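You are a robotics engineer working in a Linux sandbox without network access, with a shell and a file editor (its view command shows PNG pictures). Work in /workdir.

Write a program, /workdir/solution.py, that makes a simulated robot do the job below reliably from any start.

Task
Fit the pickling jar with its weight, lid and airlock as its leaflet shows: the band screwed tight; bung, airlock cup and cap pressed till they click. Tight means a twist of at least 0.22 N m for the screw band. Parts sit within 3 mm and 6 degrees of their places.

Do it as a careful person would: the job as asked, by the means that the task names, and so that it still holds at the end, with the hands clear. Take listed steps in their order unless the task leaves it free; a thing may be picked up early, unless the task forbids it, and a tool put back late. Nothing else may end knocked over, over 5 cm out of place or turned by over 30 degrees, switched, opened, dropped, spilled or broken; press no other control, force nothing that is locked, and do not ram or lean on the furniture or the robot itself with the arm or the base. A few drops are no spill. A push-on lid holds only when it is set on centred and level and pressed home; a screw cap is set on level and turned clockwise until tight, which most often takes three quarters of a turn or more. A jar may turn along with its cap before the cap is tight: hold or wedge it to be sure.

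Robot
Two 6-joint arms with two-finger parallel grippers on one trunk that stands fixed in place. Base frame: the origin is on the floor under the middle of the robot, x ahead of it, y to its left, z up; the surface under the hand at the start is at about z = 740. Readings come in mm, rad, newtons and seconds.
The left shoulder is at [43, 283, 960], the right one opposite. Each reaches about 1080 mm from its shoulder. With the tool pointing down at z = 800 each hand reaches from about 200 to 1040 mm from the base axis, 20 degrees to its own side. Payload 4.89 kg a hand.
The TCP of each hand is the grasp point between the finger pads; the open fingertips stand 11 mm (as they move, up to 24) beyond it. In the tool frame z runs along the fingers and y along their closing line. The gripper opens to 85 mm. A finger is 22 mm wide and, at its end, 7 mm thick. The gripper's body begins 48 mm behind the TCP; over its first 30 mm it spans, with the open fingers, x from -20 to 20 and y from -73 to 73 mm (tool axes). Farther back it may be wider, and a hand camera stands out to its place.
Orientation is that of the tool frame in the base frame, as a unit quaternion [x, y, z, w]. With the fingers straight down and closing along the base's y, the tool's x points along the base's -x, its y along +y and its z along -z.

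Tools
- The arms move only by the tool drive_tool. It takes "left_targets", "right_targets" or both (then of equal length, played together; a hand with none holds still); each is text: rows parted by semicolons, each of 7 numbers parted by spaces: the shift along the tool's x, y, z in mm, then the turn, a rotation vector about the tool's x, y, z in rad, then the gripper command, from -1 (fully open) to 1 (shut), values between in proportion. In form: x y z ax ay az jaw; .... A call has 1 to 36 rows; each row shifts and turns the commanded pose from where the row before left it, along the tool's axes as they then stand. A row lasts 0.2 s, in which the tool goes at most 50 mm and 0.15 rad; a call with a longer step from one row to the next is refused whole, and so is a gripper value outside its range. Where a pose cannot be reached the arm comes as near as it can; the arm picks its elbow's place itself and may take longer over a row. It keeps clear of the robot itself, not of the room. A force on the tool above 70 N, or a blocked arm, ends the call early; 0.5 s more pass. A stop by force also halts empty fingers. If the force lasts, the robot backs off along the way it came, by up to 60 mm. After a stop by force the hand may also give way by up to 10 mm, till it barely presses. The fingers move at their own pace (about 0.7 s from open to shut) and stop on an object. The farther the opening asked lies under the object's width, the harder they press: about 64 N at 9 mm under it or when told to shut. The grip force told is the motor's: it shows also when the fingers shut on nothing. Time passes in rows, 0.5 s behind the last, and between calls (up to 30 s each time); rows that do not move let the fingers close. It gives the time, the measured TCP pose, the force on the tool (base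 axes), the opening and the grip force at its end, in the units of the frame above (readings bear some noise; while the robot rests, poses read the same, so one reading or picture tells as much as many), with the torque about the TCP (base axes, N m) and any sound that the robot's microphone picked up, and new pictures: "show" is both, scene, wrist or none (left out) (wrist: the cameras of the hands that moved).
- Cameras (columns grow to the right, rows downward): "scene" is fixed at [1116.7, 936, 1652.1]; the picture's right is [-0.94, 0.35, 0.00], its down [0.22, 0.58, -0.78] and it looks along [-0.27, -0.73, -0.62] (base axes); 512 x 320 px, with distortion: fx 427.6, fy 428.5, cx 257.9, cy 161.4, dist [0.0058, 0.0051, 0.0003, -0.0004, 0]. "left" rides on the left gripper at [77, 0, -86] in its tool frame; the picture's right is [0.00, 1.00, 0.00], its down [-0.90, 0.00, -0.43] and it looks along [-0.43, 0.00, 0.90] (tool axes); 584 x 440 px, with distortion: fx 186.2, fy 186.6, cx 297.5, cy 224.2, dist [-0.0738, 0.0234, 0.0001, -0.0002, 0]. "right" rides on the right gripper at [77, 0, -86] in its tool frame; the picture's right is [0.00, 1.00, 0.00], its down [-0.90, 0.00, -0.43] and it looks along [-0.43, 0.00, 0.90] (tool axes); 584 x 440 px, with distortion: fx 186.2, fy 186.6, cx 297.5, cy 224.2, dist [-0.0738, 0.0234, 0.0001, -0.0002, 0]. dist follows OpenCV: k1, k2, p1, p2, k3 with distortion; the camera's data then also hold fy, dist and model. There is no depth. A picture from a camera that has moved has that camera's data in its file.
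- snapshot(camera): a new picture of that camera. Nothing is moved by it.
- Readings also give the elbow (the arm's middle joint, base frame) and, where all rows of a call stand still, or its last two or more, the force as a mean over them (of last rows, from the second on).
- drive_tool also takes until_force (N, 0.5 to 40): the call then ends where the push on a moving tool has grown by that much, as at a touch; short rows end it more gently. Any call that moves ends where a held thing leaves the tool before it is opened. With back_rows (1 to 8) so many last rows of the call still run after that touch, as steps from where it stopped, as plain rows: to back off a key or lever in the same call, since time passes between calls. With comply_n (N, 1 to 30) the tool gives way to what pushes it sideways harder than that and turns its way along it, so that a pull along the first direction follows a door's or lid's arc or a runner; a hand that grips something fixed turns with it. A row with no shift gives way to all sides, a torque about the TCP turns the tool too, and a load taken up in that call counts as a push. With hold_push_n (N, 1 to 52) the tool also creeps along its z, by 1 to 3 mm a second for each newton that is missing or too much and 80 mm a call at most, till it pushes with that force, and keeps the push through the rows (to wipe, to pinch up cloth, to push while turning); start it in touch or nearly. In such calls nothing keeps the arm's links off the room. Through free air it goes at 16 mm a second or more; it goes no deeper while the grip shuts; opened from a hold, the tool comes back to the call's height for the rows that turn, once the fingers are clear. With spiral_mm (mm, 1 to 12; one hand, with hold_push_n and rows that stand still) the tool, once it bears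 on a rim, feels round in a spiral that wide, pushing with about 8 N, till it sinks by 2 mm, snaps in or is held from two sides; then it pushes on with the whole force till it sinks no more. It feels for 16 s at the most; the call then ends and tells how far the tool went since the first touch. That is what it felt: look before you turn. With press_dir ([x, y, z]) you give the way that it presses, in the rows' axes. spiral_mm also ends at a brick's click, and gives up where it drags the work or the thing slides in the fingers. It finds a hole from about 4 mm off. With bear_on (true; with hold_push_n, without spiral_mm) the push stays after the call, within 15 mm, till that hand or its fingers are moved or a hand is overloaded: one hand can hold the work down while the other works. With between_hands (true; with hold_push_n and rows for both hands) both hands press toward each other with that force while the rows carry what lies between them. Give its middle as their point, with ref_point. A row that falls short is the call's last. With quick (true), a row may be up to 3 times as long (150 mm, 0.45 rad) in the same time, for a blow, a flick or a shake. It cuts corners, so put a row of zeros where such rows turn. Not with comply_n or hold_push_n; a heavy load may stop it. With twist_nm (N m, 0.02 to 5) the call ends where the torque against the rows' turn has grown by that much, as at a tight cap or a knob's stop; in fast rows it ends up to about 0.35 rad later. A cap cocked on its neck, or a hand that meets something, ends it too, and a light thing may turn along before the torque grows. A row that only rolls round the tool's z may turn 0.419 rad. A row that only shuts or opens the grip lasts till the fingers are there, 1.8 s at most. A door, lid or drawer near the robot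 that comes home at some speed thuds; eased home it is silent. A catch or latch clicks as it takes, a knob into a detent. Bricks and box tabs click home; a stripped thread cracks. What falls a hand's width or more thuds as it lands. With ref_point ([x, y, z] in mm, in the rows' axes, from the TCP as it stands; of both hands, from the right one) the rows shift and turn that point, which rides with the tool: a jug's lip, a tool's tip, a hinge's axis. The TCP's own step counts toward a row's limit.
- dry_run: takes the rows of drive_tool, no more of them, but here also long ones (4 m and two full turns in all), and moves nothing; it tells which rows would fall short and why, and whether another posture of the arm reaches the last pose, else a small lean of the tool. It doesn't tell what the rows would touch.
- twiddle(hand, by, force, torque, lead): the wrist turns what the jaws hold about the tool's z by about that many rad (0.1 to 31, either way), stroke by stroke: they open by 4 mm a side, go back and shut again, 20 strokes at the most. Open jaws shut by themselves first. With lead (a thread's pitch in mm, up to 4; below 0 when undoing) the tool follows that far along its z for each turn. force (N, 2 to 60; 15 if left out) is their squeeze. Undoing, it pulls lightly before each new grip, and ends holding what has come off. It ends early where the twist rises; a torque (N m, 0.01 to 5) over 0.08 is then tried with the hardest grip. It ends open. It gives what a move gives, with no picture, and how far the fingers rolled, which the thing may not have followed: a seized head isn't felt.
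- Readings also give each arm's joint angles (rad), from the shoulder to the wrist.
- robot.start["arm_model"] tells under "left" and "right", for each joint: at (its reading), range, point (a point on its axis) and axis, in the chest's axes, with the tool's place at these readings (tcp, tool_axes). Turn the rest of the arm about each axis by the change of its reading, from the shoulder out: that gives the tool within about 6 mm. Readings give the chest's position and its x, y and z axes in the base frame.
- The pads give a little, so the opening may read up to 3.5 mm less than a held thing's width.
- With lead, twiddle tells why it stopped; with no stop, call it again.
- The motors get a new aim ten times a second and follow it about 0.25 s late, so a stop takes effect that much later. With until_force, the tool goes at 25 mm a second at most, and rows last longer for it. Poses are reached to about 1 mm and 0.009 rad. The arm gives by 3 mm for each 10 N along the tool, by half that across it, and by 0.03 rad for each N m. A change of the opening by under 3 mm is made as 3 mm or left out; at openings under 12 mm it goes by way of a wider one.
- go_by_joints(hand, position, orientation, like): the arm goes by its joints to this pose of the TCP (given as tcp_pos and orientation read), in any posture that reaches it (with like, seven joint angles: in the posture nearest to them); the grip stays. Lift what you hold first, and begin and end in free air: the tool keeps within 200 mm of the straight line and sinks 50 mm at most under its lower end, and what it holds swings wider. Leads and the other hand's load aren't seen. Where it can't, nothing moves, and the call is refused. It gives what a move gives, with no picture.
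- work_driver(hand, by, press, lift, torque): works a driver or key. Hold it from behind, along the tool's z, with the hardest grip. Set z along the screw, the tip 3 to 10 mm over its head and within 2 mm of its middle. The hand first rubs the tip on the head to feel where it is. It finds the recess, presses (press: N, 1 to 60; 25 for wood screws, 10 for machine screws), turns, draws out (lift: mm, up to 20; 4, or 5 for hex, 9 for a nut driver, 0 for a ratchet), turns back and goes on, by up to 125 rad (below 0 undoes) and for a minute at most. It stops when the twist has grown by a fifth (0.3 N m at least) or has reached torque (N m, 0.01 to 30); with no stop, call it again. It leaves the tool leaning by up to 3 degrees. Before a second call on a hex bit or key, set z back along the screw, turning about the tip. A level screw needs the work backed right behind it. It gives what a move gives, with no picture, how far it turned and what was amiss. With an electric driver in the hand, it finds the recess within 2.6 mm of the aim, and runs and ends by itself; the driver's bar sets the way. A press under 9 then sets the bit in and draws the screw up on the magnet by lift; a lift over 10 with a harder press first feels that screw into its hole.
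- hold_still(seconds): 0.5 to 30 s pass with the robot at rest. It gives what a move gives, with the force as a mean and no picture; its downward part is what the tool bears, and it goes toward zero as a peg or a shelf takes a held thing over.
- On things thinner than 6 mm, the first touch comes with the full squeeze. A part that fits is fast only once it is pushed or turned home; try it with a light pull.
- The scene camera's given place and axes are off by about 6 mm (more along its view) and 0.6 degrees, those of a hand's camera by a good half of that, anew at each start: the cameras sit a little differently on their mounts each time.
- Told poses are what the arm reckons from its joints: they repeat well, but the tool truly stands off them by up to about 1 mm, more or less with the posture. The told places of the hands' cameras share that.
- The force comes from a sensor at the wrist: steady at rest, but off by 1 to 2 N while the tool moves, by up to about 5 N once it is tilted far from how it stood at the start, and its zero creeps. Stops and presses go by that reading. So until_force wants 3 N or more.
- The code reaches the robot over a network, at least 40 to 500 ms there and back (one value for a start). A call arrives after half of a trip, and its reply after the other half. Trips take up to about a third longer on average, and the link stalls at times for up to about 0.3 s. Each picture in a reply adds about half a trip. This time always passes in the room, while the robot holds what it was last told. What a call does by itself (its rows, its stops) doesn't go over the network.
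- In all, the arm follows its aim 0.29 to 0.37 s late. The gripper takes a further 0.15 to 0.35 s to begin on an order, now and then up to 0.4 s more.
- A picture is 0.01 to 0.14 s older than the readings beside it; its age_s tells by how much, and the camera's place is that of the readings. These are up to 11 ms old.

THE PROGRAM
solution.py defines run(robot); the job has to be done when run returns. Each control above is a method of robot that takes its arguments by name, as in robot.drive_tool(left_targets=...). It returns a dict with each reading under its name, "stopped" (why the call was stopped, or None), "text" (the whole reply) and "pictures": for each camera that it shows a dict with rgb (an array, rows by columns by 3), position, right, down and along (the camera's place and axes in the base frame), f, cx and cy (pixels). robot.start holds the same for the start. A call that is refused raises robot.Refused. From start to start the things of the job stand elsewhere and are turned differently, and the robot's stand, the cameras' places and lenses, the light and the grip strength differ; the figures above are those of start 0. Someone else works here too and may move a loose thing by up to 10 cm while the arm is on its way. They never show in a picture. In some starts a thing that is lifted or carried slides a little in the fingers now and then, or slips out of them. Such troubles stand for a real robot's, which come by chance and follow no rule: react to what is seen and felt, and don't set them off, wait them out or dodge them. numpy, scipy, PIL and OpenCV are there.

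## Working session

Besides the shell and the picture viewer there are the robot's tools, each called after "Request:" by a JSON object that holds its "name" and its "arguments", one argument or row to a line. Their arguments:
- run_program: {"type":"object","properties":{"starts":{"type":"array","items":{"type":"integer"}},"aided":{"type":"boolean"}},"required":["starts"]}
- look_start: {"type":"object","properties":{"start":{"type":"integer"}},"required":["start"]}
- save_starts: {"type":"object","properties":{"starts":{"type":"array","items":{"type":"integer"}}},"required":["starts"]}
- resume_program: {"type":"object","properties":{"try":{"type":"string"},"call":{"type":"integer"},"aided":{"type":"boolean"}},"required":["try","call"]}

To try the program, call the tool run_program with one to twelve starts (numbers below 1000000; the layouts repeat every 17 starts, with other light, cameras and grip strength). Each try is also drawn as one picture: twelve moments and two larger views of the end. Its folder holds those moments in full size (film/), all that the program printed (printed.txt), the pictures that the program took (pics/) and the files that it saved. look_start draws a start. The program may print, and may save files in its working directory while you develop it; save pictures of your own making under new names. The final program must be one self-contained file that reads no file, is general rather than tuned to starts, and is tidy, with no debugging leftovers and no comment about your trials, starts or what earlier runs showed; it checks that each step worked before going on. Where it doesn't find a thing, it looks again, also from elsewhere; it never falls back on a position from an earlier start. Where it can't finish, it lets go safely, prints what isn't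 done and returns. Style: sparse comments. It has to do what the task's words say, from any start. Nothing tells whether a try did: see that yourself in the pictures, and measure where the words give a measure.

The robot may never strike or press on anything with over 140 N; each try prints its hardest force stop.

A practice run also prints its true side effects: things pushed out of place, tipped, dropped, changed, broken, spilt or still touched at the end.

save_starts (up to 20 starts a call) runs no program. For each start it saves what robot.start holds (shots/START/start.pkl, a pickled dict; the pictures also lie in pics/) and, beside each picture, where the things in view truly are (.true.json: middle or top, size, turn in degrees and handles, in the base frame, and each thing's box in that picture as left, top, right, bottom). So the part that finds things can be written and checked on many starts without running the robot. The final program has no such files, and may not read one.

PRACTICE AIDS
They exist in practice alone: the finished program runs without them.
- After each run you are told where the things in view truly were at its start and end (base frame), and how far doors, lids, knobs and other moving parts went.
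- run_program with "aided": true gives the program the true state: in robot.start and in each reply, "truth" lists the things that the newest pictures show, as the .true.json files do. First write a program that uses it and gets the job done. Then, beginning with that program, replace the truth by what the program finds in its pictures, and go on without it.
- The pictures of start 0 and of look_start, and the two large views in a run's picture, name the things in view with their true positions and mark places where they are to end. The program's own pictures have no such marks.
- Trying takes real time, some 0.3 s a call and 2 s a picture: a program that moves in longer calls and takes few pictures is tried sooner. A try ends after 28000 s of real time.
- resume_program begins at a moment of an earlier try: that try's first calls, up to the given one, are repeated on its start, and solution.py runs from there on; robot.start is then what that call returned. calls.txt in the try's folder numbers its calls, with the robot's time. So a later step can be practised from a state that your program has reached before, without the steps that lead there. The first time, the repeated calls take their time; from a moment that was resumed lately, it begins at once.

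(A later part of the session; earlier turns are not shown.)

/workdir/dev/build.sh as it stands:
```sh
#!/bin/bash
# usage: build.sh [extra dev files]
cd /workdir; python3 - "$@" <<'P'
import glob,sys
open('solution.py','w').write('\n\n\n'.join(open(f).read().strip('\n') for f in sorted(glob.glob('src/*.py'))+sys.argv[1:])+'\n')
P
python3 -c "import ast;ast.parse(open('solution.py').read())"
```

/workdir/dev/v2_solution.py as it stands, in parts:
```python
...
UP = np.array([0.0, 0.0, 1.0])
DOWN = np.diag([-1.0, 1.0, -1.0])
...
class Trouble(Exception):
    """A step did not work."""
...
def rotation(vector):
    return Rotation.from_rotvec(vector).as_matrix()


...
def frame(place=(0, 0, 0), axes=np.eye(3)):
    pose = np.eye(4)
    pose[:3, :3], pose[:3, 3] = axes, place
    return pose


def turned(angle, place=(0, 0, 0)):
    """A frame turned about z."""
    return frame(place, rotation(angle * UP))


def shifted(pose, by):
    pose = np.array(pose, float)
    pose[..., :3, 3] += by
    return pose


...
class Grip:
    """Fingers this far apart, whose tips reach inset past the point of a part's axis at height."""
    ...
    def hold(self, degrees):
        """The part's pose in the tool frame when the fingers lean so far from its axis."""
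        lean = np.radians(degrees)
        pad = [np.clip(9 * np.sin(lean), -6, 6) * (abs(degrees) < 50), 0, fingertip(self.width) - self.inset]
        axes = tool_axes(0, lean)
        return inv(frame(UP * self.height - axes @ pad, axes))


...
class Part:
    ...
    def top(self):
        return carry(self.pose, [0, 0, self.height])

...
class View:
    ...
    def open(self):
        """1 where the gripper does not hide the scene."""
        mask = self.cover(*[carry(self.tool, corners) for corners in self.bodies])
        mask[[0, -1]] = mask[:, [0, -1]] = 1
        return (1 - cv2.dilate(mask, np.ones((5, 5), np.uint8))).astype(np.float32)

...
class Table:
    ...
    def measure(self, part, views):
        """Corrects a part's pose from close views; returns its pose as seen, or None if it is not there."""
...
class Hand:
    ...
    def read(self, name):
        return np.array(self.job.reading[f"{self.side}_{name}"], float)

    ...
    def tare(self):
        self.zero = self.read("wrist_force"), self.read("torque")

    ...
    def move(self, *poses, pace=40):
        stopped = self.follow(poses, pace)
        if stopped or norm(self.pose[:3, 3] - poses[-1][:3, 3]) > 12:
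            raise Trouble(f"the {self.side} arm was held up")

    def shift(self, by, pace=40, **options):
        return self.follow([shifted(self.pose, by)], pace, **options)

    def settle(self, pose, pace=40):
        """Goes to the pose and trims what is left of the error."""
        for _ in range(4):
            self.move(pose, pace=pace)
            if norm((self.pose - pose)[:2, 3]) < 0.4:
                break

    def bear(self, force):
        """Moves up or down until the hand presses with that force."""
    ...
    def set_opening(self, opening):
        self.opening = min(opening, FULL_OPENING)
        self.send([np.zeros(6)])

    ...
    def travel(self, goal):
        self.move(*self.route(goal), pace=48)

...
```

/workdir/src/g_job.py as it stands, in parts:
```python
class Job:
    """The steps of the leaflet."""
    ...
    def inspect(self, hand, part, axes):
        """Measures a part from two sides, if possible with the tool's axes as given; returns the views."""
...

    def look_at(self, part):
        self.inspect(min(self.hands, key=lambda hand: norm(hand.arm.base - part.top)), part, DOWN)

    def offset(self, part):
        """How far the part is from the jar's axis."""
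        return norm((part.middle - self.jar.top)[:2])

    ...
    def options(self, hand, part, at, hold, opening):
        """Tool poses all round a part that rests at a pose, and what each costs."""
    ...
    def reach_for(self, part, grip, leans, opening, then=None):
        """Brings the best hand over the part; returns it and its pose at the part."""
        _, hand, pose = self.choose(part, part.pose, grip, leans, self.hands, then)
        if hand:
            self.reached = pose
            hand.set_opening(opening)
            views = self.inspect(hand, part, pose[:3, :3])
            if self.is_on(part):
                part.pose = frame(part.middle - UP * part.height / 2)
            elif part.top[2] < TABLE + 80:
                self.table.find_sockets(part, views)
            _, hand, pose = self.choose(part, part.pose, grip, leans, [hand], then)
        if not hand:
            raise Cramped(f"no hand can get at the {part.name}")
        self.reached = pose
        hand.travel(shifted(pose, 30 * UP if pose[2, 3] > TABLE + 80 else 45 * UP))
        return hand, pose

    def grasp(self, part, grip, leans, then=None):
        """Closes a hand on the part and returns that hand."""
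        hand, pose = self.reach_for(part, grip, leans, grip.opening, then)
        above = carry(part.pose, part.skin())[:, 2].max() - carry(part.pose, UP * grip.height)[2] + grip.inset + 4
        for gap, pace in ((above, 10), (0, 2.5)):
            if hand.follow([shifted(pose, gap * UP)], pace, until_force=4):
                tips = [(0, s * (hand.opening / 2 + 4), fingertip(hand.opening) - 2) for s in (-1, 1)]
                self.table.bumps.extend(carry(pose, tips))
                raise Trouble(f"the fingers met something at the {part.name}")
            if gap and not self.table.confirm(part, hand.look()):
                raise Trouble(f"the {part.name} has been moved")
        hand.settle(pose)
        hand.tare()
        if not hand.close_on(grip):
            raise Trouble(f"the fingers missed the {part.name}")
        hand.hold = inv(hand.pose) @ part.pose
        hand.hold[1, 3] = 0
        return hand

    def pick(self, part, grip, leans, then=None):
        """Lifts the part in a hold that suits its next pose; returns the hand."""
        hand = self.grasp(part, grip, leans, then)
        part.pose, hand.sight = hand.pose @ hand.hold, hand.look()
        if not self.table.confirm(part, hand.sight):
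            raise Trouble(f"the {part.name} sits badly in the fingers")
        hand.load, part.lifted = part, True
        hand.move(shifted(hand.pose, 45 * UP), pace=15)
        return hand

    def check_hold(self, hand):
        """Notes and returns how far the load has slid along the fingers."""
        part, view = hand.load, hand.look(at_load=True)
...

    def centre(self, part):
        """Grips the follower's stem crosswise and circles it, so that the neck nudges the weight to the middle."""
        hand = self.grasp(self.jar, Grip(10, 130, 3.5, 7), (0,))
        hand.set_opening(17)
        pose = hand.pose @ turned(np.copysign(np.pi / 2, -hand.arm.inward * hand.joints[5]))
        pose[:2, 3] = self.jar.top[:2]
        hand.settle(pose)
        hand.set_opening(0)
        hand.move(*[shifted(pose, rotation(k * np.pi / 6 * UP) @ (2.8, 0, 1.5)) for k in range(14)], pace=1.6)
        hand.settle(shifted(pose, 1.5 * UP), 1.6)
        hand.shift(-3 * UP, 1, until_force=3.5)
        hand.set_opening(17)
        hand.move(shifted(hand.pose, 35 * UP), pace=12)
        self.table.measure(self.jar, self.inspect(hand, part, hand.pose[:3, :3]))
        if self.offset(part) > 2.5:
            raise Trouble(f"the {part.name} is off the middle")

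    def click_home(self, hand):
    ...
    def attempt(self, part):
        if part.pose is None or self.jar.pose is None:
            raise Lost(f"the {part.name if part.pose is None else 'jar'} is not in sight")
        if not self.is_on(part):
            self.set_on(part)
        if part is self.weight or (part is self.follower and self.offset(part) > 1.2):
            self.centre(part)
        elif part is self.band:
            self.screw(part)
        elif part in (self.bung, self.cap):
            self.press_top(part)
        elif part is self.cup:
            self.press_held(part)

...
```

```bash
cd /workdir; cat dev/fake.py; cat src/c_kin.py | head -30
```

```text
"""Kinematic stand-in for the robot: checks the planner on all layouts."""
import sys,pickle,glob,json,numpy as np,time,io,contextlib
sys.path.insert(0,'/workdir/dev'); exec(open('/workdir/dev/dv.py').read())
CUP={2:((668.6,177.6,763),(-1,-.03,0)),9:((679,206,757),(0,1,0)),10:((891,132,757),(.11,.99,0)),11:((664,117.5,763),(1,.04,0)),12:((657,31.6,757),(-.46,.88,0)),13:((670,271.5,763),(.88,.47,0)),14:((811.5,277,763),(.03,-1,0)),15:((652,272.5,763),(.9,.43,0)),16:((631,39,763),(.25,.97,0))}
class Fake:
    class Refused(Exception): pass
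    def __init__(s,n):
        s.start=pickle.load(open(f'/workdir/shots/{n%17}/start.pkl','rb')); T={}
        for f in glob.glob(f'/workdir/shots/{n%17}/pics/*.true.json'):
            d=json.load(open(f)); d=d if isinstance(d,list) else d.get('things',d)
            for t in d: T[t['name']]=t
        if n>100: T=[e for e in load('start%d'%n) if e['tag']=='survey'][8]['all']
        s.T=T; s.n=n; s.r=dict(s.start); s.rows=s.calls=0; s.tight=99
    def drive_tool(s,left_targets=None,right_targets=None,**k):
        side='left' if left_targets else 'right'; h=s.job.hands[side=='right']; P=h.pose; s.calls+=1
        for row in (left_targets or right_targets).split(';'):
            v=np.array(row.split(),float); assert np.linalg.norm(v[:3])<=50 and np.linalg.norm(v[3:6])<=(.419 if not v[3:5].any() else .1501),v
            P=P@frame(v[:3],rotation(v[3:6])); s.rows+=1
            if abs(v[5])>.05 and not v[3:5].any() and 870<P[2,3]<900:
                c,rad=h.balls(P,h.opening); s.tight=min(s.tight,(s.job.table.leaflet_distance(c)-rad).min())
        r=dict(s.r); r[side+'_tcp_pos']=P[:3,3]; r[side+'_orientation']=Rotation.from_matrix(P[:3,:3]).as_quat()
        r[side+'_joint angles']=np.insert(h.arm.joints(P)[0],2,0); r[side+'_grip_width']=h.opening+9.5; r[side+'_grip_force']=0; r['stopped']=None; r['heard']='snap'; r['time_s']=s.rows*.2
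        if k.get('until_force')==3.5 and h.opening==0 and not h.load: r['stopped']='touch'
        s.r=r; return r
def look(h,at_load=False):
    tag=sys._getframe(1).f_code.co_name
    if tag in('pick','check_hold'):
        P=h.pose; print('  ',tag,(h.load or sys._getframe(1).f_locals['part']).name,h.side,'roll %.0f'%np.degrees(np.arcsin(P[2,1])),'lean %.0f'%np.degrees(np.arcsin(-P[2,0])),'heading %.0f'%np.degrees(np.arctan2(-P[1,0],-P[0,0])),h.joints.round(2))
    if tag=='inspect':
        part=sys._getframe(1).f_locals['part']; print('   view',part.name,round(np.linalg.norm(carry(h.pose,CAMERA[:3,3])-part.top)))
    return type('V',(),dict(picture=None,tool=None,bodies=None,pose=h.pose@CAMERA))
Hand.look=look
def leaflet(tb,views):
    t=F.T['pickling leaflet']; tb.leaflet=frame((*t['centre'][:2],TABLE),rotation([0,0,np.radians(t['yaw']-90)]))
def stock(tb,views):
    print('   stations',len(views))
    for p in tb.parts:
        if NAMES[p.name] in F.T: p.pose=true_pose(p,F.T[NAMES[p.name]])
        else: print('TROUBLE unseen',p.name); p.pose=frame((800,0,740))
        if p.name=='cup' and F.n%17 in CUP: p.pose=axis_frame(*CUP[F.n%17])
        if p.name in POSE: p.pose=shifted(frame(axes=rotation(UP*rng.uniform(0,6.3)))@min(p.rests,key=lambda q:abs(np.degrees(np.arccos(q[2,2]))-POSE[p.name])),[*p.middle[:2],carry(p.pose,p.skin())[:,2].min()])
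    for n in('jar lid tray','airlock tray'):
        t=F.T.get(n)
        if t:
            tb.trays.append(frame((*t['centre'][:2],0),rotation(UP*np.radians(t['yaw']))))
            if n=='airlock tray': tb.sockets[0].pose=tb.trays[-1]@frame((-48,-47,746)); tb.sockets[1].pose=tb.trays[-1]@frame((48,48,746))
        else: print('TROUBLE no',n)
Table.height_error=lambda *a:0; Table.find_leaflet=leaflet; Table.take_stock=stock; Table.confirm=lambda *a:True; Table.measure=lambda tb,p,v:p.pose; Table.find_sockets=lambda *a:None
View=lambda *a:None; find_mount=lambda v:np.eye(4); match_held=lambda *a:(0,1)
Job.tighten=lambda s,h:1; Job.check_fast=lambda s,h,p,f:s.inspect(h,p,h.pose[:3,:3]); Hand.bear=lambda *a:None
POSE=eval(os.environ.get('POSE','{}')); rng=np.random.default_rng(0)
for n in map(int,sys.argv[2:]):
    F=Fake(n); j=F.job=Job(F); t=time.time(); out=io.StringIO()
    with contextlib.redirect_stdout(out):
        j.survey()
        for p in j.parts:
            try: j.attempt(p)
            except Trouble as e:
                print('TROUBLE',e)
                for h in j.hands: h.load=None; h.shift(60*UP)
                p.pose=frame((*j.jar.top[:2],p.seat))
            j.table.stack.append(p); j.table.place(p,p.pose)
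        for h in j.hands: h.park()
    L=out.getvalue().splitlines(); far=[l.split()[1]+l.split()[2] for l in L if ' view' in l and int(l.split()[2])>200]
    print(n,'rows',F.rows,'calls',F.calls,'cpu %.0f'%(time.time()-t),'leaflet %.0f'%F.tight,L[0].split()[1],'picks',sum('pick' in l for l in L),' '.join(far),[l[8:] for l in L if 'TROUBLE' in l])
    for l in L:
        if 'heading' in l and (sys.argv[1]=='v' or sys.argv[1]=='l' and not ('lean 0 ' in l or 'lean -0 ' in l)): print(l)
class Arm:
    """Kinematics of one arm with its elbow up, for arrays of poses or joints."""

    def __init__(self, side, model, chest):
        at, axis = np.array(model["point"]), np.array(model["axis"])
        self.inward = 1 if side == "right" else -1
        self.base = np.asarray(chest) + at[0]
        across = axis[1]

        def length(a, b):
            return norm(np.cross(b - a, across))

        self.upper, self.fore, self.wrist = length(at[1], at[3]), length(at[3], at[4]), length(at[5], at[6]) / 2 ** 0.5
        self.offset = (at[5] - at[0]) @ across
        self.hand = (np.array(model["tcp"]) - at[5]) @ np.array(model["tool_axes"])[2]
        limits = np.delete(np.array(model["range"]), 2, axis=0)
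        self.low = np.maximum(limits[:, 0] + 0.12, [-9, -9, 0.22, -9, 0.3, -9])
        self.high = np.minimum(limits[:, 1] - 0.12, [9, 9, 9, 9, np.pi - 0.3, 9])

    def plane(self, first_joint):
        heading = self.inward * first_joint
        c, s, zero = np.cos(heading), np.sin(heading), np.zeros_like(heading)
        return np.stack([c, s, zero], -1), np.stack([-s, c, zero], -1)

    def joints(self, poses):
        """Joint angles for the poses, and whether each is within reach."""
        x, z = poses[..., :3, 0], poses[..., :3, 2]
        centre = poses[..., :3, 3] - self.hand * z - self.base
        radius = np.maximum(np.hypot(centre[..., 0], centre[..., 1]), 150)
        q1 = self.inward * (np.arctan2(centre[..., 1], centre[..., 0]) - np.arcsin(self.offset / radius))
```

```bash
cd /workdir; export OMP_NUM_THREADS=1 OPENBLAS_NUM_THREADS=1; cp -r src dev/src_v2; python3 - <<'E'
s=open('src/g_job.py').read()
s=s.replace('''    def look_at(self, part):
        self.inspect(min(self.hands, key=lambda hand: norm(hand.arm.base - part.top)), part, DOWN)
''','''    def hand_near(self, part):
        return min(self.hands, key=lambda hand: norm(hand.arm.base - part.top))

    def look_at(self, part):
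        self.inspect(self.hand_near(part), part, DOWN)
''')
s=s.replace('''    def centre(self, part):
        """Grips''','''    def is_centred(self, hand, part):
        """A loose part should be well within its 3 mm, as later steps may jolt it; less is asked at each try."""
        self.table.measure(self.base[part], self.inspect(hand, part, hand.pose[:3, :3]))
        return self.offset(part) < min(1.8 + 0.3 * len(self.shunned), 3)

    def circle_stem(self):
        """Grips''')
s=s.replace('''        self.table.measure(self.jar, self.inspect(hand, part, hand.pose[:3, :3]))
        if self.offset(part) > 2.5:
            raise Trouble(f"the {part.name} is off the middle")
''','''        return hand

    def drag_bell(self, hand):
        """Drags the bell to the middle under one fingertip, turning it meanwhile so that it slides and does not tip."""
        here, there = self.bell.top, self.cup.top
        over = frame((*(here + there)[:2] / 2, there[2] + 8))
        poses, cost = self.options(hand, self.bell, over, shifted(Grip(44, 0, 0).hold(0), (0, 25.5, 0)), 44)
        cost = cost + np.roll(cost, -4)
        if np.isinf(cost.min()):
            return
        pose = self.reached = poses[cost.argmin()]
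        hand.set_opening(44)
        hand.travel(shifted(pose, 20 * UP))
        hand.settle(pose, 10)
        hand.tare()
        hand.shift(-17 * UP, 1.5, until_force=3.5)
        if hand.pose[2, 3] < pose[2, 3] - 10:
            hand.bear(4)
            touch, way = shifted(hand.pose, -here), (there - here) * [1, 1, 0]
            hand.move(*[turned(0.7 * share, here + share * way) @ touch for share in np.linspace(0.1, 1, 10)])
        hand.shift(35 * UP, 12)

    def centre(self, part):
        hand = self.hand_near(part)
        if part is not self.bell:
            hand = self.circle_stem()
        elif self.is_centred(hand, part):
            return
        else:
            self.drag_bell(hand)
        if not self.is_centred(hand, part):
            raise Trouble(f"the {part.name} is off the middle")
''')
s=s.replace("if part is self.weight or (part is self.follower","if part in (self.weight, self.bell) or (part is self.follower")
open('src/g_job.py','w').write(s)
E
cat > dev/exp2.py <<'E'
_centre=Job.centre
def centre(job,part):
    if part is not job.bell or getattr(job,'done_exp',0): return _centre(job,part)
    job.done_exp=1; hand=job.hand_near(part); rng=np.random.default_rng(int(job.jar.top[0]))
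    def state():
        job.is_centred(hand,part); T=getattr(job.robot,'truth',None); c=lambda n: np.array(T[NAMES[n]]['centre'])[:2] if T else np.zeros(2)
        return (part.middle-job.cup.top)[:2], 'true %s jar %s w %s'%(c('bell')-c('cup'),c('jar'),c('weight')-c('jar'))
    a,t=state(); print('EXP start',a,t)
    for k in range(5):
        if k%2==0:
            u=rotation(rng.uniform(0,7)*UP)@(2.8,0,0); part.pose=frame((*(job.cup.top-u)[:2],part.seat))
        want=(job.cup.top-part.top)[:2]; job.drag_bell(hand); part.pose=frame((*job.cup.top[:2],part.seat))
        b,t=state(); print('EXP',k,'want',want,'got',b-a,'now',b,t); a=b
    _centre(job,part)
Job.centre=centre
E
sed -i 's/^POSE=eval/Job.is_centred=lambda s,h,p: (s.inspect(h,p,h.pose[:3,:3]), p is not s.bell or s.__dict__.get("dragged"))[1]\n_db=Job.drag_bell\ndef db(s,h):\n    n=F.calls; s.bell.pose=frame((*(s.cup.top[:2]+(2,2)),904)); _db(s,h); s.dragged=1; print("TROUBLE drag",F.calls-n,h.joints.round(1))\nJob.drag_bell=db\nPOSE=eval/' dev/fake.py
(timeout 550 python3 dev/fake.py q 0 1 2 3 4 5 6 7 8 > v/o1.txt 2>&1 & timeout 550 python3 dev/fake.py q 9 10 11 12 13 14 15 16 > v/o2.txt 2>&1; wait); cat v/o1.txt v/o2.txt | cut -c1-220
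```

```text
0 rows 2210 calls 296 cpu 5 leaflet 99 20 picks 8 jar240 bung240 ['no airlock tray', 'drag 6 [0.3 1.  0.4 1.4 1.6 0.1]']
1 rows 1731 calls 291 cpu 6 leaflet 99 20 picks 8 bung240 cup240 ['drag 6 [ 0.3  0.6  1.1  1.7  1.6 -1.8]']
2 rows 1783 calls 308 cpu 12 leaflet 99 20 picks 9 bung240 ['drag 6 [0.3 0.4 1.5 1.9 1.6 0.1]']
3 rows 1727 calls 289 cpu 6 leaflet 99 20 picks 8 bung240 bung240 ['drag 6 [0.3 0.7 1.  1.7 1.6 0.5]']
4 rows 1810 calls 291 cpu 5 leaflet 81 20 picks 8 cup240 ['drag 6 [0.3 0.8 0.9 1.6 1.6 0.2]']
5 rows 1595 calls 289 cpu 6 leaflet 99 20 picks 8  ['drag 6 [0.4 0.5 1.4 1.8 1.6 0.2]']
6 rows 1606 calls 289 cpu 6 leaflet 97 20 picks 8  ['drag 6 [0.4 0.4 1.4 1.8 1.6 1.4]']
7 rows 1985 calls 289 cpu 6 leaflet 86 20 picks 8 jar240 jar240 jar240 jar240 bung240 ['no jar lid tray', 'drag 6 [ 0.4  1.1  0.3  1.4  1.6 -0.2]']
8 rows 1662 calls 289 cpu 5 leaflet 99 20 picks 8 bung240 ['drag 6 [0.4 0.8 0.8 1.6 1.6 0.6]']
9 rows 2099 calls 311 cpu 10 leaflet 76 20 picks 9 jar240 jar240 cup240 bung240 bung240 cup240 bell240 ['drag 6 [ 0.3  0.9  0.6  1.5  1.6 -0.1]']
10 rows 1789 calls 291 cpu 5 leaflet 99 20 picks 8 cup240 ['drag 6 [0.3 0.8 0.9 1.6 1.6 0.1]']
11 rows 1743 calls 291 cpu 5 leaflet 99 20 picks 8  ['drag 6 [0.3 0.7 1.  1.7 1.6 0.1]']
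12 rows 1751 calls 291 cpu 5 leaflet 99 20 picks 8  ['drag 6 [0.3 0.6 1.1 1.8 1.6 0.1]']
13 rows 1728 calls 291 cpu 5 leaflet 99 20 picks 8  ['no airlock tray', 'drag 6 [0.3 0.7 0.9 1.7 1.6 0.2]']
14 rows 2057 calls 293 cpu 6 leaflet 86 20 picks 8 jar240 jar240 jar240 jar240 ['drag 6 [0.3 1.  0.5 1.5 1.6 0.8]']
15 rows 1802 calls 308 cpu 12 leaflet 99 20 picks 9 cup240 ['drag 6 [0.4 0.6 1.2 1.8 1.6 0. ]']
16 rows 1708 calls 289 cpu 6 leaflet 99 20 picks 8 cup240 ['drag 6 [0.2 0.6 1.2 1.8 1.6 0.1]']
```

```bash
cd /workdir; dev/build.sh dev/aid2.py dev/exp2.py
```

```text
(no output)
```

Request:
{"name": "run_program", "arguments": {
  "starts": [663,664,666,668,670,674],
  "aided": true
}}

```text
start 663: the program ran to its end; ended at 948 s after 517 calls; force stops 0; side effects: none; picture: runs/028_start663/film.png
truly, at the start (base frame, mm): pickling jar middle [833.0, -32.0, 807.0], turned 142.0 degrees; pickle follower middle [839.0, -184.0, 766.0], turned -67.0 degrees; stone weight middle [732.0, -358.0, 753.0], turned 22.0 degrees; pickling lid middle [757.0, -179.0, 756.0], turned 157.0 degrees; airlock bell middle [828.0, 128.0, 766.0], turned -126.0 degrees; screw band middle [867.0, -277.0, 754.0], turned 0.0 degrees; rubber bung middle [905.0, 110.0, 756.0], turned 129.0 degrees; airlock cup middle [745.0, 214.0, 763.0], turned -10.0 degrees; airlock cap middle [991.0, 229.0, 746.0], turned -130.0 degrees; pickling leaflet middle [585.0, 43.0, 873.0], turned 96.0 degrees; airlock tray middle [820.0, 170.0, 751.0], turned 90.0 degrees; jar lid tray middle [820.0, -230.0, 746.0], turned 90.0 degrees; green t-shirt middle [741.0, -512.0, 772.0], its own corners (two of the hem, then the upper outer ends) [[745.0, -591.0, 741.0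], [737.0, -519.0, 741.0], [839.0, -463.0, 741.0], [664.0, -567.0, 741.0]], the middle of its top edge [763.0, -428.0, 745.0], 21% lying open
truly, at the end (base frame, mm): pickling jar middle [834.0, -32.0, 807.0], turned 139.0 degrees; stone weight middle [836.0, -33.0, 849.0], turned 38.0 degrees; pickling lid middle [834.0, -33.0, 879.0], turned 164.0 degrees; airlock bell middle [835.0, -32.0, 925.0], turned -51.0 degrees; screw band middle [834.0, -32.0, 872.0], turned -77.0 degrees; rubber bung middle [834.0, -33.0, 890.0], turned 128.0 degrees; airlock cup middle [834.0, -33.0, 916.0], turned 118.0 degrees; airlock cap middle [834.0, -33.0, 948.0], turned -150.0 degrees; green t-shirt middle [741.0, -512.0, 772.0], its own corners (two of the hem, then the upper outer ends) [[745.0, -591.0, 741.0], [737.0, -519.0, 741.0], [839.0, -463.0, 741.0], [664.0, -567.0, 741.0]], the middle of its top edge [763.0, -428.0, 745.0], 21% lying open
The jar is fitted. END 517

start 664: the program ran to its end; ended at 1006 s after 604 calls; force stops 0; side effects: none; picture: runs/028_start664/film.png
truly, at the start (base frame, mm): pickling jar middle [682.0, -64.0, 807.0], turned -108.0 degrees; pickle follower middle [788.0, -213.0, 766.0], turned -56.0 degrees; stone weight middle [677.0, -352.0, 759.0], turned -142.0 degrees; pickling lid middle [673.0, -233.0, 756.0], turned 90.0 degrees; airlock bell middle [641.0, 76.0, 766.0], turned -152.0 degrees; screw band middle [767.0, -327.0, 754.0], turned 0.0 degrees; rubber bung middle [706.0, 97.0, 756.0], turned 132.0 degrees; airlock cup middle [715.0, 183.0, 763.0], turned 57.0 degrees; airlock cap middle [869.0, 173.0, 746.0], turned 13.0 degrees; jar lid tray middle [720.0, -280.0, 746.0], turned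 90.0 degrees; green t-shirt middle [641.0, -562.0, 772.0], its own corners (two of the hem, then the upper outer ends) [[645.0, -641.0, 741.0], [637.0, -569.0, 741.0], [739.0, -513.0, 741.0], [564.0, -617.0, 741.0]], the middle of its top edge [663.0, -478.0, 745.0], 21% lying open; pickling leaflet middle [475.0, -79.0, 873.0], turned 94.0 degrees; airlock tray middle [720.0, 120.0, 751.0], turned 90.0 degrees
truly, at the end (base frame, mm): pickling jar middle [684.0, -63.0, 807.0], turned -118.0 degrees; pickle follower middle [684.0, -62.0, 852.0], turned -56.0 degrees; stone weight middle [685.0, -63.0, 849.0], turned -115.0 degrees; pickling lid middle [685.0, -63.0, 879.0], turned 90.0 degrees; airlock bell middle [685.0, -63.0, 925.0], turned 59.0 degrees; screw band middle [684.0, -63.0, 872.0], turned -84.0 degrees; rubber bung middle [685.0, -63.0, 890.0], turned 121.0 degrees; airlock cup middle [685.0, -63.0, 916.0], turned 119.0 degrees; airlock cap middle [685.0, -63.0, 948.0], turned -7.0 degrees; green t-shirt middle [641.0, -562.0, 772.0], its own corners (two of the hem, then the upper outer ends) [[645.0, -641.0, 741.0], [637.0, -569.0, 741.0], [739.0, -513.0, 741.0], [564.0, -617.0, 741.0]], the middle of its top edge [663.0, -478.0, 745.0], 21% lying open
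the cup is not in sight. | The jar is fitted. END 604

start 666: the program ran to its end; ended at 821 s after 549 calls; force stops 0; side effects: none; picture: runs/028_start666/film.png
truly, at the start (base frame, mm): pickling jar middle [726.0, 82.0, 807.0], turned 121.0 degrees; pickle follower middle [767.0, -83.0, 766.0], turned 90.0 degrees; stone weight middle [680.0, -275.0, 753.0], turned 160.0 degrees; pickling lid middle [673.0, -83.0, 756.0], turned 90.0 degrees; airlock bell middle [766.0, 262.0, 766.0], turned -22.0 degrees; screw band middle [767.0, -177.0, 754.0], turned 0.0 degrees; rubber bung middle [715.0, 235.0, 756.0], turned -178.0 degrees; airlock cup middle [592.0, 481.0, 757.0], turned -77.0 degrees; airlock cap middle [775.0, 342.0, 752.0], turned 83.0 degrees; pickling leaflet middle [483.0, 10.0, 873.0], turned 89.0 degrees; jar lid tray middle [720.0, -130.0, 746.0], turned 90.0 degrees; airlock tray middle [720.0, 270.0, 751.0], turned 90.0 degrees; green t-shirt middle [641.0, -412.0, 772.0], its own corners (two of the hem, then the upper outer ends) [[645.0, -491.0, 741.0], [637.0, -419.0, 741.0], [739.0, -363.0, 741.0], [564.0, -467.0, 741.0]], the middle of its top edge [663.0, -328.0, 745.0], 21% lying open
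truly, at the end (base frame, mm): pickling jar middle [727.0, 85.0, 807.0], turned 114.0 degrees; pickle follower middle [725.0, 86.0, 852.0], turned 89.0 degrees; stone weight middle [726.0, 86.0, 849.0], turned 175.0 degrees; pickling lid middle [727.0, 86.0, 879.0], turned 104.0 degrees; airlock bell middle [726.0, 87.0, 925.0], turned 167.0 degrees; screw band middle [727.0, 85.0, 872.0], turned -86.0 degrees; rubber bung middle [727.0, 86.0, 890.0], turned 173.0 degrees; airlock cup middle [727.0, 86.0, 916.0], turned 43.0 degrees; airlock cap middle [727.0, 86.0, 948.0], turned 63.0 degrees; green t-shirt middle [641.0, -412.0, 772.0], its own corners (two of the hem, then the upper outer ends) [[645.0, -491.0, 741.0], [637.0, -419.0, 741.0], [739.0, -363.0, 741.0], [564.0, -467.0, 741.0]], the middle of its top edge [663.0, -328.0, 745.0], 21% lying open
the lid is not where it was. | The jar is fitted. END 549

start 668: the program ran to its end; ended at 742 s after 539 calls; force stops 0; side effects: none; picture: runs/028_start668/film.png
truly, at the start (base frame, mm): pickling jar middle [619.0, -12.0, 807.0], turned -116.0 degrees; pickle follower middle [739.0, -166.0, 766.0], turned 165.0 degrees; stone weight middle [633.0, -373.0, 753.0], turned 66.0 degrees; pickling lid middle [637.0, -181.0, 756.0], turned 99.0 degrees; airlock bell middle [644.0, 132.0, 766.0], turned 33.0 degrees; screw band middle [717.0, -277.0, 754.0], turned 0.0 degrees; rubber bung middle [689.0, 118.0, 756.0], turned -99.0 degrees; airlock cup middle [621.0, 203.0, 779.0], turned 0.0 degrees; airlock cap middle [749.0, 318.0, 746.0], turned -178.0 degrees; pickling leaflet middle [407.0, -111.0, 873.0], turned 91.0 degrees; jar lid tray middle [670.0, -230.0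, 746.0], turned 90.0 degrees; airlock tray middle [670.0, 170.0, 751.0], turned 90.0 degrees; green t-shirt middle [591.0, -512.0, 772.0], its own corners (two of the hem, then the upper outer ends) [[595.0, -591.0, 741.0], [587.0, -519.0, 741.0], [689.0, -463.0, 741.0], [514.0, -567.0, 741.0]], the middle of its top edge [613.0, -428.0, 745.0], 21% lying open
truly, at the end (base frame, mm): pickling jar middle [619.0, -10.0, 807.0], turned -118.0 degrees; pickle follower middle [620.0, -10.0, 852.0], turned -179.0 degrees; stone weight middle [620.0, -9.0, 849.0], turned 98.0 degrees; pickling lid middle [619.0, -10.0, 879.0], turned 105.0 degrees; airlock bell middle [619.0, -8.0, 925.0], turned -155.0 degrees; screw band middle [619.0, -10.0, 872.0], turned -79.0 degrees; rubber bung middle [619.0, -10.0, 890.0], turned -122.0 degrees; airlock cup middle [619.0, -10.0, 916.0], turned -9.0 degrees; airlock cap middle [619.0, -10.0, 948.0], turned 152.0 degrees; green t-shirt middle [591.0, -512.0, 772.0], its own corners (two of the hem, then the upper outer ends) [[595.0, -591.0, 741.0], [587.0, -519.0, 741.0], [689.0, -463.0, 741.0], [514.0, -567.0, 741.0]], the middle of its top edge [613.0, -428.0, 745.0], 21% lying open
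the bell is off the middle. | The jar is fitted. END 539

start 670: the program ran to its end; ended at 1018 s after 583 calls; force stops 0; side effects: none; picture: runs/028_start670/film.png
truly, at the start (base frame, mm): pickling jar middle [824.0, 8.0, 807.0], turned 72.0 degrees; pickle follower middle [867.0, -133.0, 766.0], turned 90.0 degrees; stone weight middle [722.0, -333.0, 753.0], turned 1.0 degrees; pickling lid middle [773.0, -133.0, 756.0], turned 90.0 degrees; airlock bell middle [754.0, 253.0, 766.0], turned -122.0 degrees; screw band middle [797.0, -216.0, 754.0], turned -144.0 degrees; rubber bung middle [928.0, 199.0, 750.0], turned -59.0 degrees; airlock cup middle [861.0, 185.0, 779.0], turned -1.0 degrees; airlock cap middle [1080.0, 251.0, 746.0], turned -18.0 degrees; pickling leaflet middle [576.0, -61.0, 873.0], turned 84.0 degrees
truly, at the end (base frame, mm): pickling jar middle [823.0, 8.0, 807.0], turned 69.0 degrees; stone weight middle [824.0, 7.0, 849.0], turned 22.0 degrees; pickling lid middle [823.0, 7.0, 879.0], turned 96.0 degrees; airlock bell middle [824.0, 7.0, 925.0], turned 37.0 degrees; screw band middle [823.0, 8.0, 872.0], turned 139.0 degrees; rubber bung middle [823.0, 7.0, 890.0], turned -72.0 degrees; airlock cup middle [823.0, 7.0, 916.0], turned -12.0 degrees; airlock cap middle [823.0, 7.0, 948.0], turned -18.0 degrees; green t-shirt middle [741.0, -462.0, 772.0], its own corners (two of the hem, then the upper outer ends) [[745.0, -541.0, 741.0], [737.0, -469.0, 741.0], [839.0, -413.0, 741.0], [664.0, -517.0, 741.0]], the middle of its top edge [763.0, -378.0, 745.0], 21% lying open
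the band is not where it was. | The jar is fitted. END 583

start 674: the program ran to its end; ended at 873 s after 548 calls; force stops 0; side effects: none; picture: runs/028_start674/film.png
truly, at the start (base frame, mm): pickling jar middle [740.0, -27.0, 807.0], turned 68.0 degrees; pickle follower middle [817.0, -183.0, 766.0], turned 90.0 degrees; stone weight middle [762.0, -274.0, 759.0], turned 167.0 degrees; pickling lid middle [723.0, -183.0, 756.0], turned 90.0 degrees; airlock bell middle [659.0, 278.0, 760.0], turned -89.0 degrees; screw band middle [704.0, -362.0, 748.0], turned 1.0 degrees; rubber bung middle [813.0, 155.0, 756.0], turned 69.0 degrees; airlock cup middle [697.0, 118.0, 763.0], turned -88.0 degrees; airlock cap middle [947.0, 215.0, 746.0], turned -107.0 degrees; pickling leaflet middle [534.0, -131.0, 873.0], turned 90.0 degrees; jar lid tray middle [770.0, -230.0, 746.0], turned 90.0 degrees; green t-shirt middle [691.0, -512.0, 772.0], its own corners (two of the hem, then the upper outer ends) [[695.0, -591.0, 741.0], [687.0, -519.0, 741.0], [789.0, -463.0, 741.0], [614.0, -567.0, 741.0]], the middle of its top edge [713.0, -428.0, 745.0], 21% lying open; airlock tray middle [770.0, 170.0, 751.0], turned 90.0 degrees
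truly, at the end (base frame, mm): pickling jar middle [740.0, -27.0, 807.0], turned 61.0 degrees; stone weight middle [740.0, -27.0, 849.0], turned -178.0 degrees; pickling lid middle [741.0, -27.0, 879.0], turned 91.0 degrees; airlock bell middle [741.0, -26.0, 925.0], turned 102.0 degrees; screw band middle [740.0, -27.0, 872.0], turned -73.0 degrees; rubber bung middle [741.0, -27.0, 890.0], turned 61.0 degrees; airlock cup middle [741.0, -27.0, 916.0], turned -99.0 degrees; airlock cap middle [741.0, -27.0, 948.0], turned -127.0 degrees; green t-shirt middle [691.0, -512.0, 772.0], its own corners (two of the hem, then the upper outer ends) [[695.0, -591.0, 741.0], [687.0, -519.0, 741.0], [789.0, -463.0, 741.0], [614.0, -567.0, 741.0]], the middle of its top edge [713.0, -428.0, 745.0], 21% lying open
the weight is off the middle. | The jar is fitted. END 548
```

```bash
cd /workdir; cp dev/v2_solution.py solution.py; for d in runs/028_*; do echo $d; grep EXP $d/log.txt | sed 's/  */ /g' | cut -c1-140; done; grep 'drag_bell' runs/028_start668/log.txt | grep -v travel | sed 's/  */ /g;s/<drag_bell//;s/<centre//g' | cut -c1-100 | head -50
```

```text
runs/028_start663
EXP start [-1. -1.2] true [-1. -1.] jar [834. -32.] w [ 2. -1.]
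EXP 0 want [-2.7 0.9] got [-0.7 -0.6] now [-1.7 -1.7] true [-1. -1.] jar [834. -32.] w [ 2. -1.]
EXP 1 want [1.7 1.7] got [2.1 1.9] now [0.4 0.2] true [0. 1.] jar [834. -32.] w [ 2. -1.]
EXP 2 want [ 2.6 -0.9] got [1.1 0.9] now [1.5 1.1] true [2. 1.] jar [834. -32.] w [ 2. -1.]
EXP 3 want [-1.5 -1.1] got [-0.8 0.3] now [0.7 1.4] true [1. 2.] jar [834. -32.] w [ 2. -1.]
EXP 4 want [-0.4 2.8] got [-1.4 0.8] now [-0.7 2.2] true [0. 3.] jar [834. -32.] w [ 2. -1.]
runs/028_start664
EXP start [ 0.1 -0. ] true [0. 0.] jar [684. -63.] w [1. 0.]
EXP 0 want [-1.6 -2.3] got [-0.1 -2. ] now [-0. -2.] true [ 0. -2.] jar [684. -63.] w [1. 0.]
EXP 1 want [0. 2.] got [0.8 2.1] now [0.8 0.1] true [0. 0.] jar [684. -63.] w [1. 0.]
EXP 2 want [-0.2 -2.8] got [ 0.9 -1.4] now [ 1.6 -1.4] true [ 1. -1.] jar [684. -63.] w [1. 0.]
EXP 3 want [-1.6 1.4] got [-1.5 1.2] now [ 0.1 -0.2] true [0. 0.] jar [684. -63.] w [1. 0.]
EXP 4 want [ 0.4 -2.8] got [ 1.6 -1.2] now [ 1.8 -1.3] true [ 1. -2.] jar [684. -63.] w [1. 0.]
runs/028_start666
EXP start [0.8 0.6] true [1. 1.] jar [727. 85.] w [-1. 1.]
EXP 0 want [-2.4 1.4] got [-2.9 -0.5] now [-2. 0.2] true [-2. 0.] jar [727. 85.] w [-1. 1.]
EXP 1 want [ 2. -0.2] got [ 3. -0.2] now [ 1. -0.] true [1. 0.] jar [727. 85.] w [-1. 1.]
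EXP 2 want [ 2.5 -1.3] got [1.2 0.9] now [2.2 0.8] true [2. 1.] jar [727. 85.] w [-1. 1.]
EXP 3 want [-2.2 -0.8] got [-1.6 -0.6] now [0.6 0.3] true [0. 0.] jar [727. 85.] w [-1. 1.]
EXP 4 want [0.9 2.6] got [-0.9 2.1] now [-0.3 2.3] true [0. 2.] jar [727. 85.] w [-1. 1.]
runs/028_start668
EXP start [-0.7 1.8] true [0. 2.] jar [619. -10.] w [1. 1.]
EXP 0 want [-2.3 -1.6] got [-1.4 -1.7] now [-2.1 0.1] true [-2. 0.] jar [619. -10.] w [1. 1.]
EXP 1 want [ 2.1 -0.1] got [ 1.2 -1.4] now [-0.9 -1.3] true [-1. 0.] jar [619. -10.] w [1. 1.]
EXP 2 want [-1. -2.6] got [ 1.4 -1. ] now [ 0.6 -2.3] true [ 1. -2.] jar [619. -10.] w [1. 1.]
EXP 3 want [-0.6 2.3] got [-2. 2.7] now [-1.4 0.5] true [-1. 1.] jar [619. -10.] w [1. 1.]
EXP 4 want [-0.6 2.7] got [-0.4 1.4] now [-1.8 1.9] true [-2. 2.] jar [619. -10.] w [1. 1.]
runs/028_start670
EXP start [ 1. -0.] true [0. 0.] jar [823. 8.] w [ 1. -1.]
EXP 0 want [-2.4 -1.5] got [-0.1 -1.8] now [ 0.8 -1.8] true [ 1. -1.] jar [823. 8.] w [ 1. -1.]
EXP 1 want [-0.8 1.8] got [0.4 2.1] now [1.2 0.3] true [2. 0.] jar [823. 8.] w [ 1. -1.]
EXP 2 want [ 2.8 -0. ] got [ 0.3 -0.9] now [ 1.4 -0.6] true [2. 0.] jar [823. 8.] w [ 1. -1.]
EXP 3 want [-1.4 0.6] got [0.6 0.6] now [ 2.1 -0. ] true [ 2. -1.] jar [823. 8.] w [ 1. -1.]
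EXP 4 want [-2.8 -0.1] got [-0.1 -0.1] now [ 2. -0.1] true [ 2. -1.] jar [823. 8.] w [ 1. -1.]
runs/028_start674
EXP start [ 0.2 -0.1] true [1. 0.] jar [740. -27.] w [0. 0.]
EXP 0 want [0.3 2.8] got [-0.3 2.3] now [-0.1 2.2] true [0. 2.] jar [740. -27.] w [0. 0.]
EXP 1 want [ 0.1 -2.2] got [-0.6 -1.2] now [-0.7 1. ] true [-1. 1.] jar [740. -27.] w [0. 0.]
EXP 2 want [-2.8 -0.3] got [-1.5 -1.2] now [-2.2 -0.2] true [-2. 0.] jar [740. -27.] w [0. 0.]
EXP 3 want [2.2 0.2] got [1.4 0.1] now [-0.8 -0.1] true [-1. 0.] jar [740. -27.] w [0. 0.]
EXP 4 want [-2.7 0.6] got [-1.6 0.2] now [-2.4 0.1] true [-2. 0.] jar [740. -27.] w [0. 0.]
 c393 550.5 r set_opening [686.7 -34.4 987.5] F [-0.7 0.7 -0.6] T0.00 w44.1/0 q0.20 
 c395 553.8 r move<settle [603.6 -29.2 979. ] F [-0.2 0. -0.2] T-0.01 w44.1/0 q1.12 
 c396 554.7 r move<settle [604.4 -28.6 980.2] F [-0.4 -0.1 -0.8] T0.01 w44.1/0 q1.12 
 c397 555.6 r move<settle [604.5 -28.7 979.4] F [ 0.1 0.2 -0.5] T0.01 w44.1/0 q1.12 
 c398 556.4 r move<settle [603.6 -29.1 979.1] F [-0.2 0.4 -0.8] T0.00 w44.1/0 q1.11 
 c399 559.2 r shift [603.4 -29.2 966.8] F [-0.1 0.6 -0.4] T0.00 w44.1/0 q1.11 stopped in row 11 (rig
 c400 560.1 r shift<bear [603.5 -29.2 966.7] F [-0.5 -0.2 3.4] T0.01 w44.1/0 q1.11 
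 c401 562.8 r move [619.2 -37.5 966.6] F [-0.4 -0.5 3.7] T-0.05 w44.1/1 q0.40 
 c402 564.0 r shift [ 618. -37.3 1000.3] F [-0.5 -0.2 -0.7] T-0.01 w44.1/0 q0.40 
 c407 569.8 r set_opening [683.3 -46.1 985.4] F [-0.4 -0.1 -0.7] T0.00 w44.1/0 q0.35 
 c409 572.2 r move<settle [622.6 -34.8 979.5] F [ 0. -0.4 -0.7] T-0.01 w44.1/0 q0.22 
 c410 573.0 r move<settle [622.4 -36.4 979.3] F [-0.4 -0.1 -0.2] T0.00 w44.1/0 q0.22 
 c411 573.9 r move<settle [622.4 -34.8 979.5] F [-0.1 0.2 -0.5] T-0.01 w44.1/0 q0.23 
 c412 574.8 r move<settle [622.4 -34.9 979.4] F [-0.1 -0.1 -0.3] T-0.01 w44.1/0 q0.23 
 c413 577.8 r shift [622.7 -34.7 967.1] F [ 0.2 0.1 -0.4] T0.00 w44.1/0 q0.23 stopped in row 12 (rig
 c414 578.7 r shift<bear [622.7 -34.7 967. ] F [-0.4 -0.3 3.4] T0.02 w44.1/0 q0.23 
 c415 581.3 r move [638.8 -25.5 966.5] F [-0.8 -0.3 4. ] T-0.03 w44.1/1 q-0.47 
 c416 582.6 r shift [638.9 -25.4 999.8] F [ 0. 0.3 -1.1] T-0.02 w44.1/0 q-0.47 
 c421 588.4 r set_opening [687.7 14.6 987.6] F [-0.4 -0.1 -0.8] T0.00 w44.1/0 q-0.45 
 c423 592.0 r move<settle [614.3 -32.8 979.7] F [ 0.1 0.1 -0.8] T0.02 w44.1/0 q0.58 
 c424 592.8 r move<settle [614.5 -32.8 979.5] F [-0.3 -0.1 -0.2] T0.00 w44.1/0 q0.58 
 c425 595.9 r shift [614.4 -32.7 966.9] F [-0.1 0. 0.5] T0.00 w44.1/0 q0.58 stopped in row 12 (right
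 c426 596.7 r shift<bear [614.5 -32.6 966.7] F [-0.4 -0.4 4.2] T0.01 w44.1/1 q0.58 
 c427 599.4 r move [632. -32.7 966.4] F [-0.2 0.1 4.2] T-0.04 w44.1/1 q-0.12 
 c428 600.7 r shift [ 631.7 -32.4 1000.2] F [-0.2 -0.6 -1. ] T-0.02 w44.1/0 q-0.12 
 c433 606.4 r set_opening [692.4 -9. 988.1] F [-0.5 0. -0.8] T-0.01 w44.1/0 q-0.13 
 c435 608.8 r move<settle [624.2 -35.5 979. ] F [-0.3 -0.3 -0.8] T0.02 w44.1/0 q0.23 
 c436 609.6 r move<settle [624.2 -35.5 979.2] F [-0.4 -0.3 -0.9] T0.01 w44.1/0 q0.23 
 c437 610.5 r move<settle [623.3 -36.3 980.1] F [-0.6 0.1 0. ] T-0.01 w44.1/0 q0.22 
 c438 611.4 r move<settle [623.2 -36.2 978.9] F [-0.7 0.5 -0.7] T0.00 w44.1/0 q0.24 
 c439 614.3 r shift [624.2 -35.7 967.3] F [-0.6 0.3 0.6] T0.01 w44.1/0 q0.24 stopped in row 12 (righ
 c440 615.2 r shift<bear [624.2 -35.8 967.2] F [-0.5 0.2 2.1] T0.00 w44.1/0 q0.24 
 c441 617.9 r move [636.6 -24.9 966.8] F [-1.2 -0.7 2.7] T0.02 w44.1/1 q-0.47 
 c442 619.3 r shift [ 637. -25.6 1000.6] F [-0.3 -0.6 -1. ] T-0.01 w44.1/0 q-0.47 
 c447 625.0 r set_opening [687.5 15.4 988.2] F [-0.2 0.4 -1. ] T0.00 w44.1/0 q-0.44 
 c449 628.4 r move<settle [618.9 -36.7 979.8] F [-0.6 -0.1 -0.2] T0.01 w44.1/0 q0.40 
 c450 629.3 r move<settle [619.6 -36.4 979.6] F [-0.4 0. -0.2] T0.01 w44.1/0 q0.41 
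 c451 632.3 r shift [619.8 -36.4 966.8] F [-0.9 0. 0.6] T0.02 w44.1/0 q0.41 stopped in row 12 (right
 c452 633.2 r shift<bear [619.8 -36.3 966.6] F [-1.1 -0.4 4.2] T0.02 w44.1/0 q0.41 
 c453 635.9 r move [634.1 -27.4 966.6] F [-0.4 -0.2 4.4] T-0.01 w44.1/0 q-0.29 
 c454 637.1 r shift [ 634. -27.3 1000.2] F [-0.4 0.5 -1.2] T-0.02 w44.1/0 q-0.29 
 c463 644.3 r set_opening [689.3 4.3 986.3] F [-0.7 0.5 -0.9] T-0.01 w44.1/0 q-0.29 
 c465 647.0 r move<settle [627.1 -33. 979.4] F [-0.4 -0.2 -0.2] T0.00 w44.1/0 q0.05 
 c466 647.9 r move<settle [626.4 -32.4 979.4] F [-0.6 0.2 -0.4] T0.00 w44.1/0 q0.05 
 c467 649.0 r move<settle [626.9 -33.3 979.2] F [-0.1 -0.4 -0.4] T-0.01 w44.1/0 q0.06 
 c468 649.8 r move<settle [626.4 -32.4 980.5] F [-0.4 0. -0.2] T-0.02 w44.1/0 q0.06 
 c469 652.9 r shift [626.4 -32.3 966.6] F [-0.3 0. 1.4] T0.01 w44.1/0 q0.06 stopped in row 12 (right
 c470 653.8 r shift<bear [626.4 -32.3 966.6] F [-0.4 0. 2.6] T0.01 w44.1/0 q0.06 
 c471 656.5 r move [641.8 -22.6 966.4] F [-0.3 0.3 2.1] T-0.02 w44.1/0 q-0.64 
 c472 657.7 r shift [ 641.4 -22.1 1000.1] F [-0.6 0.1 -0.9] T-0.01 w44.1/0 q-0.64 
```

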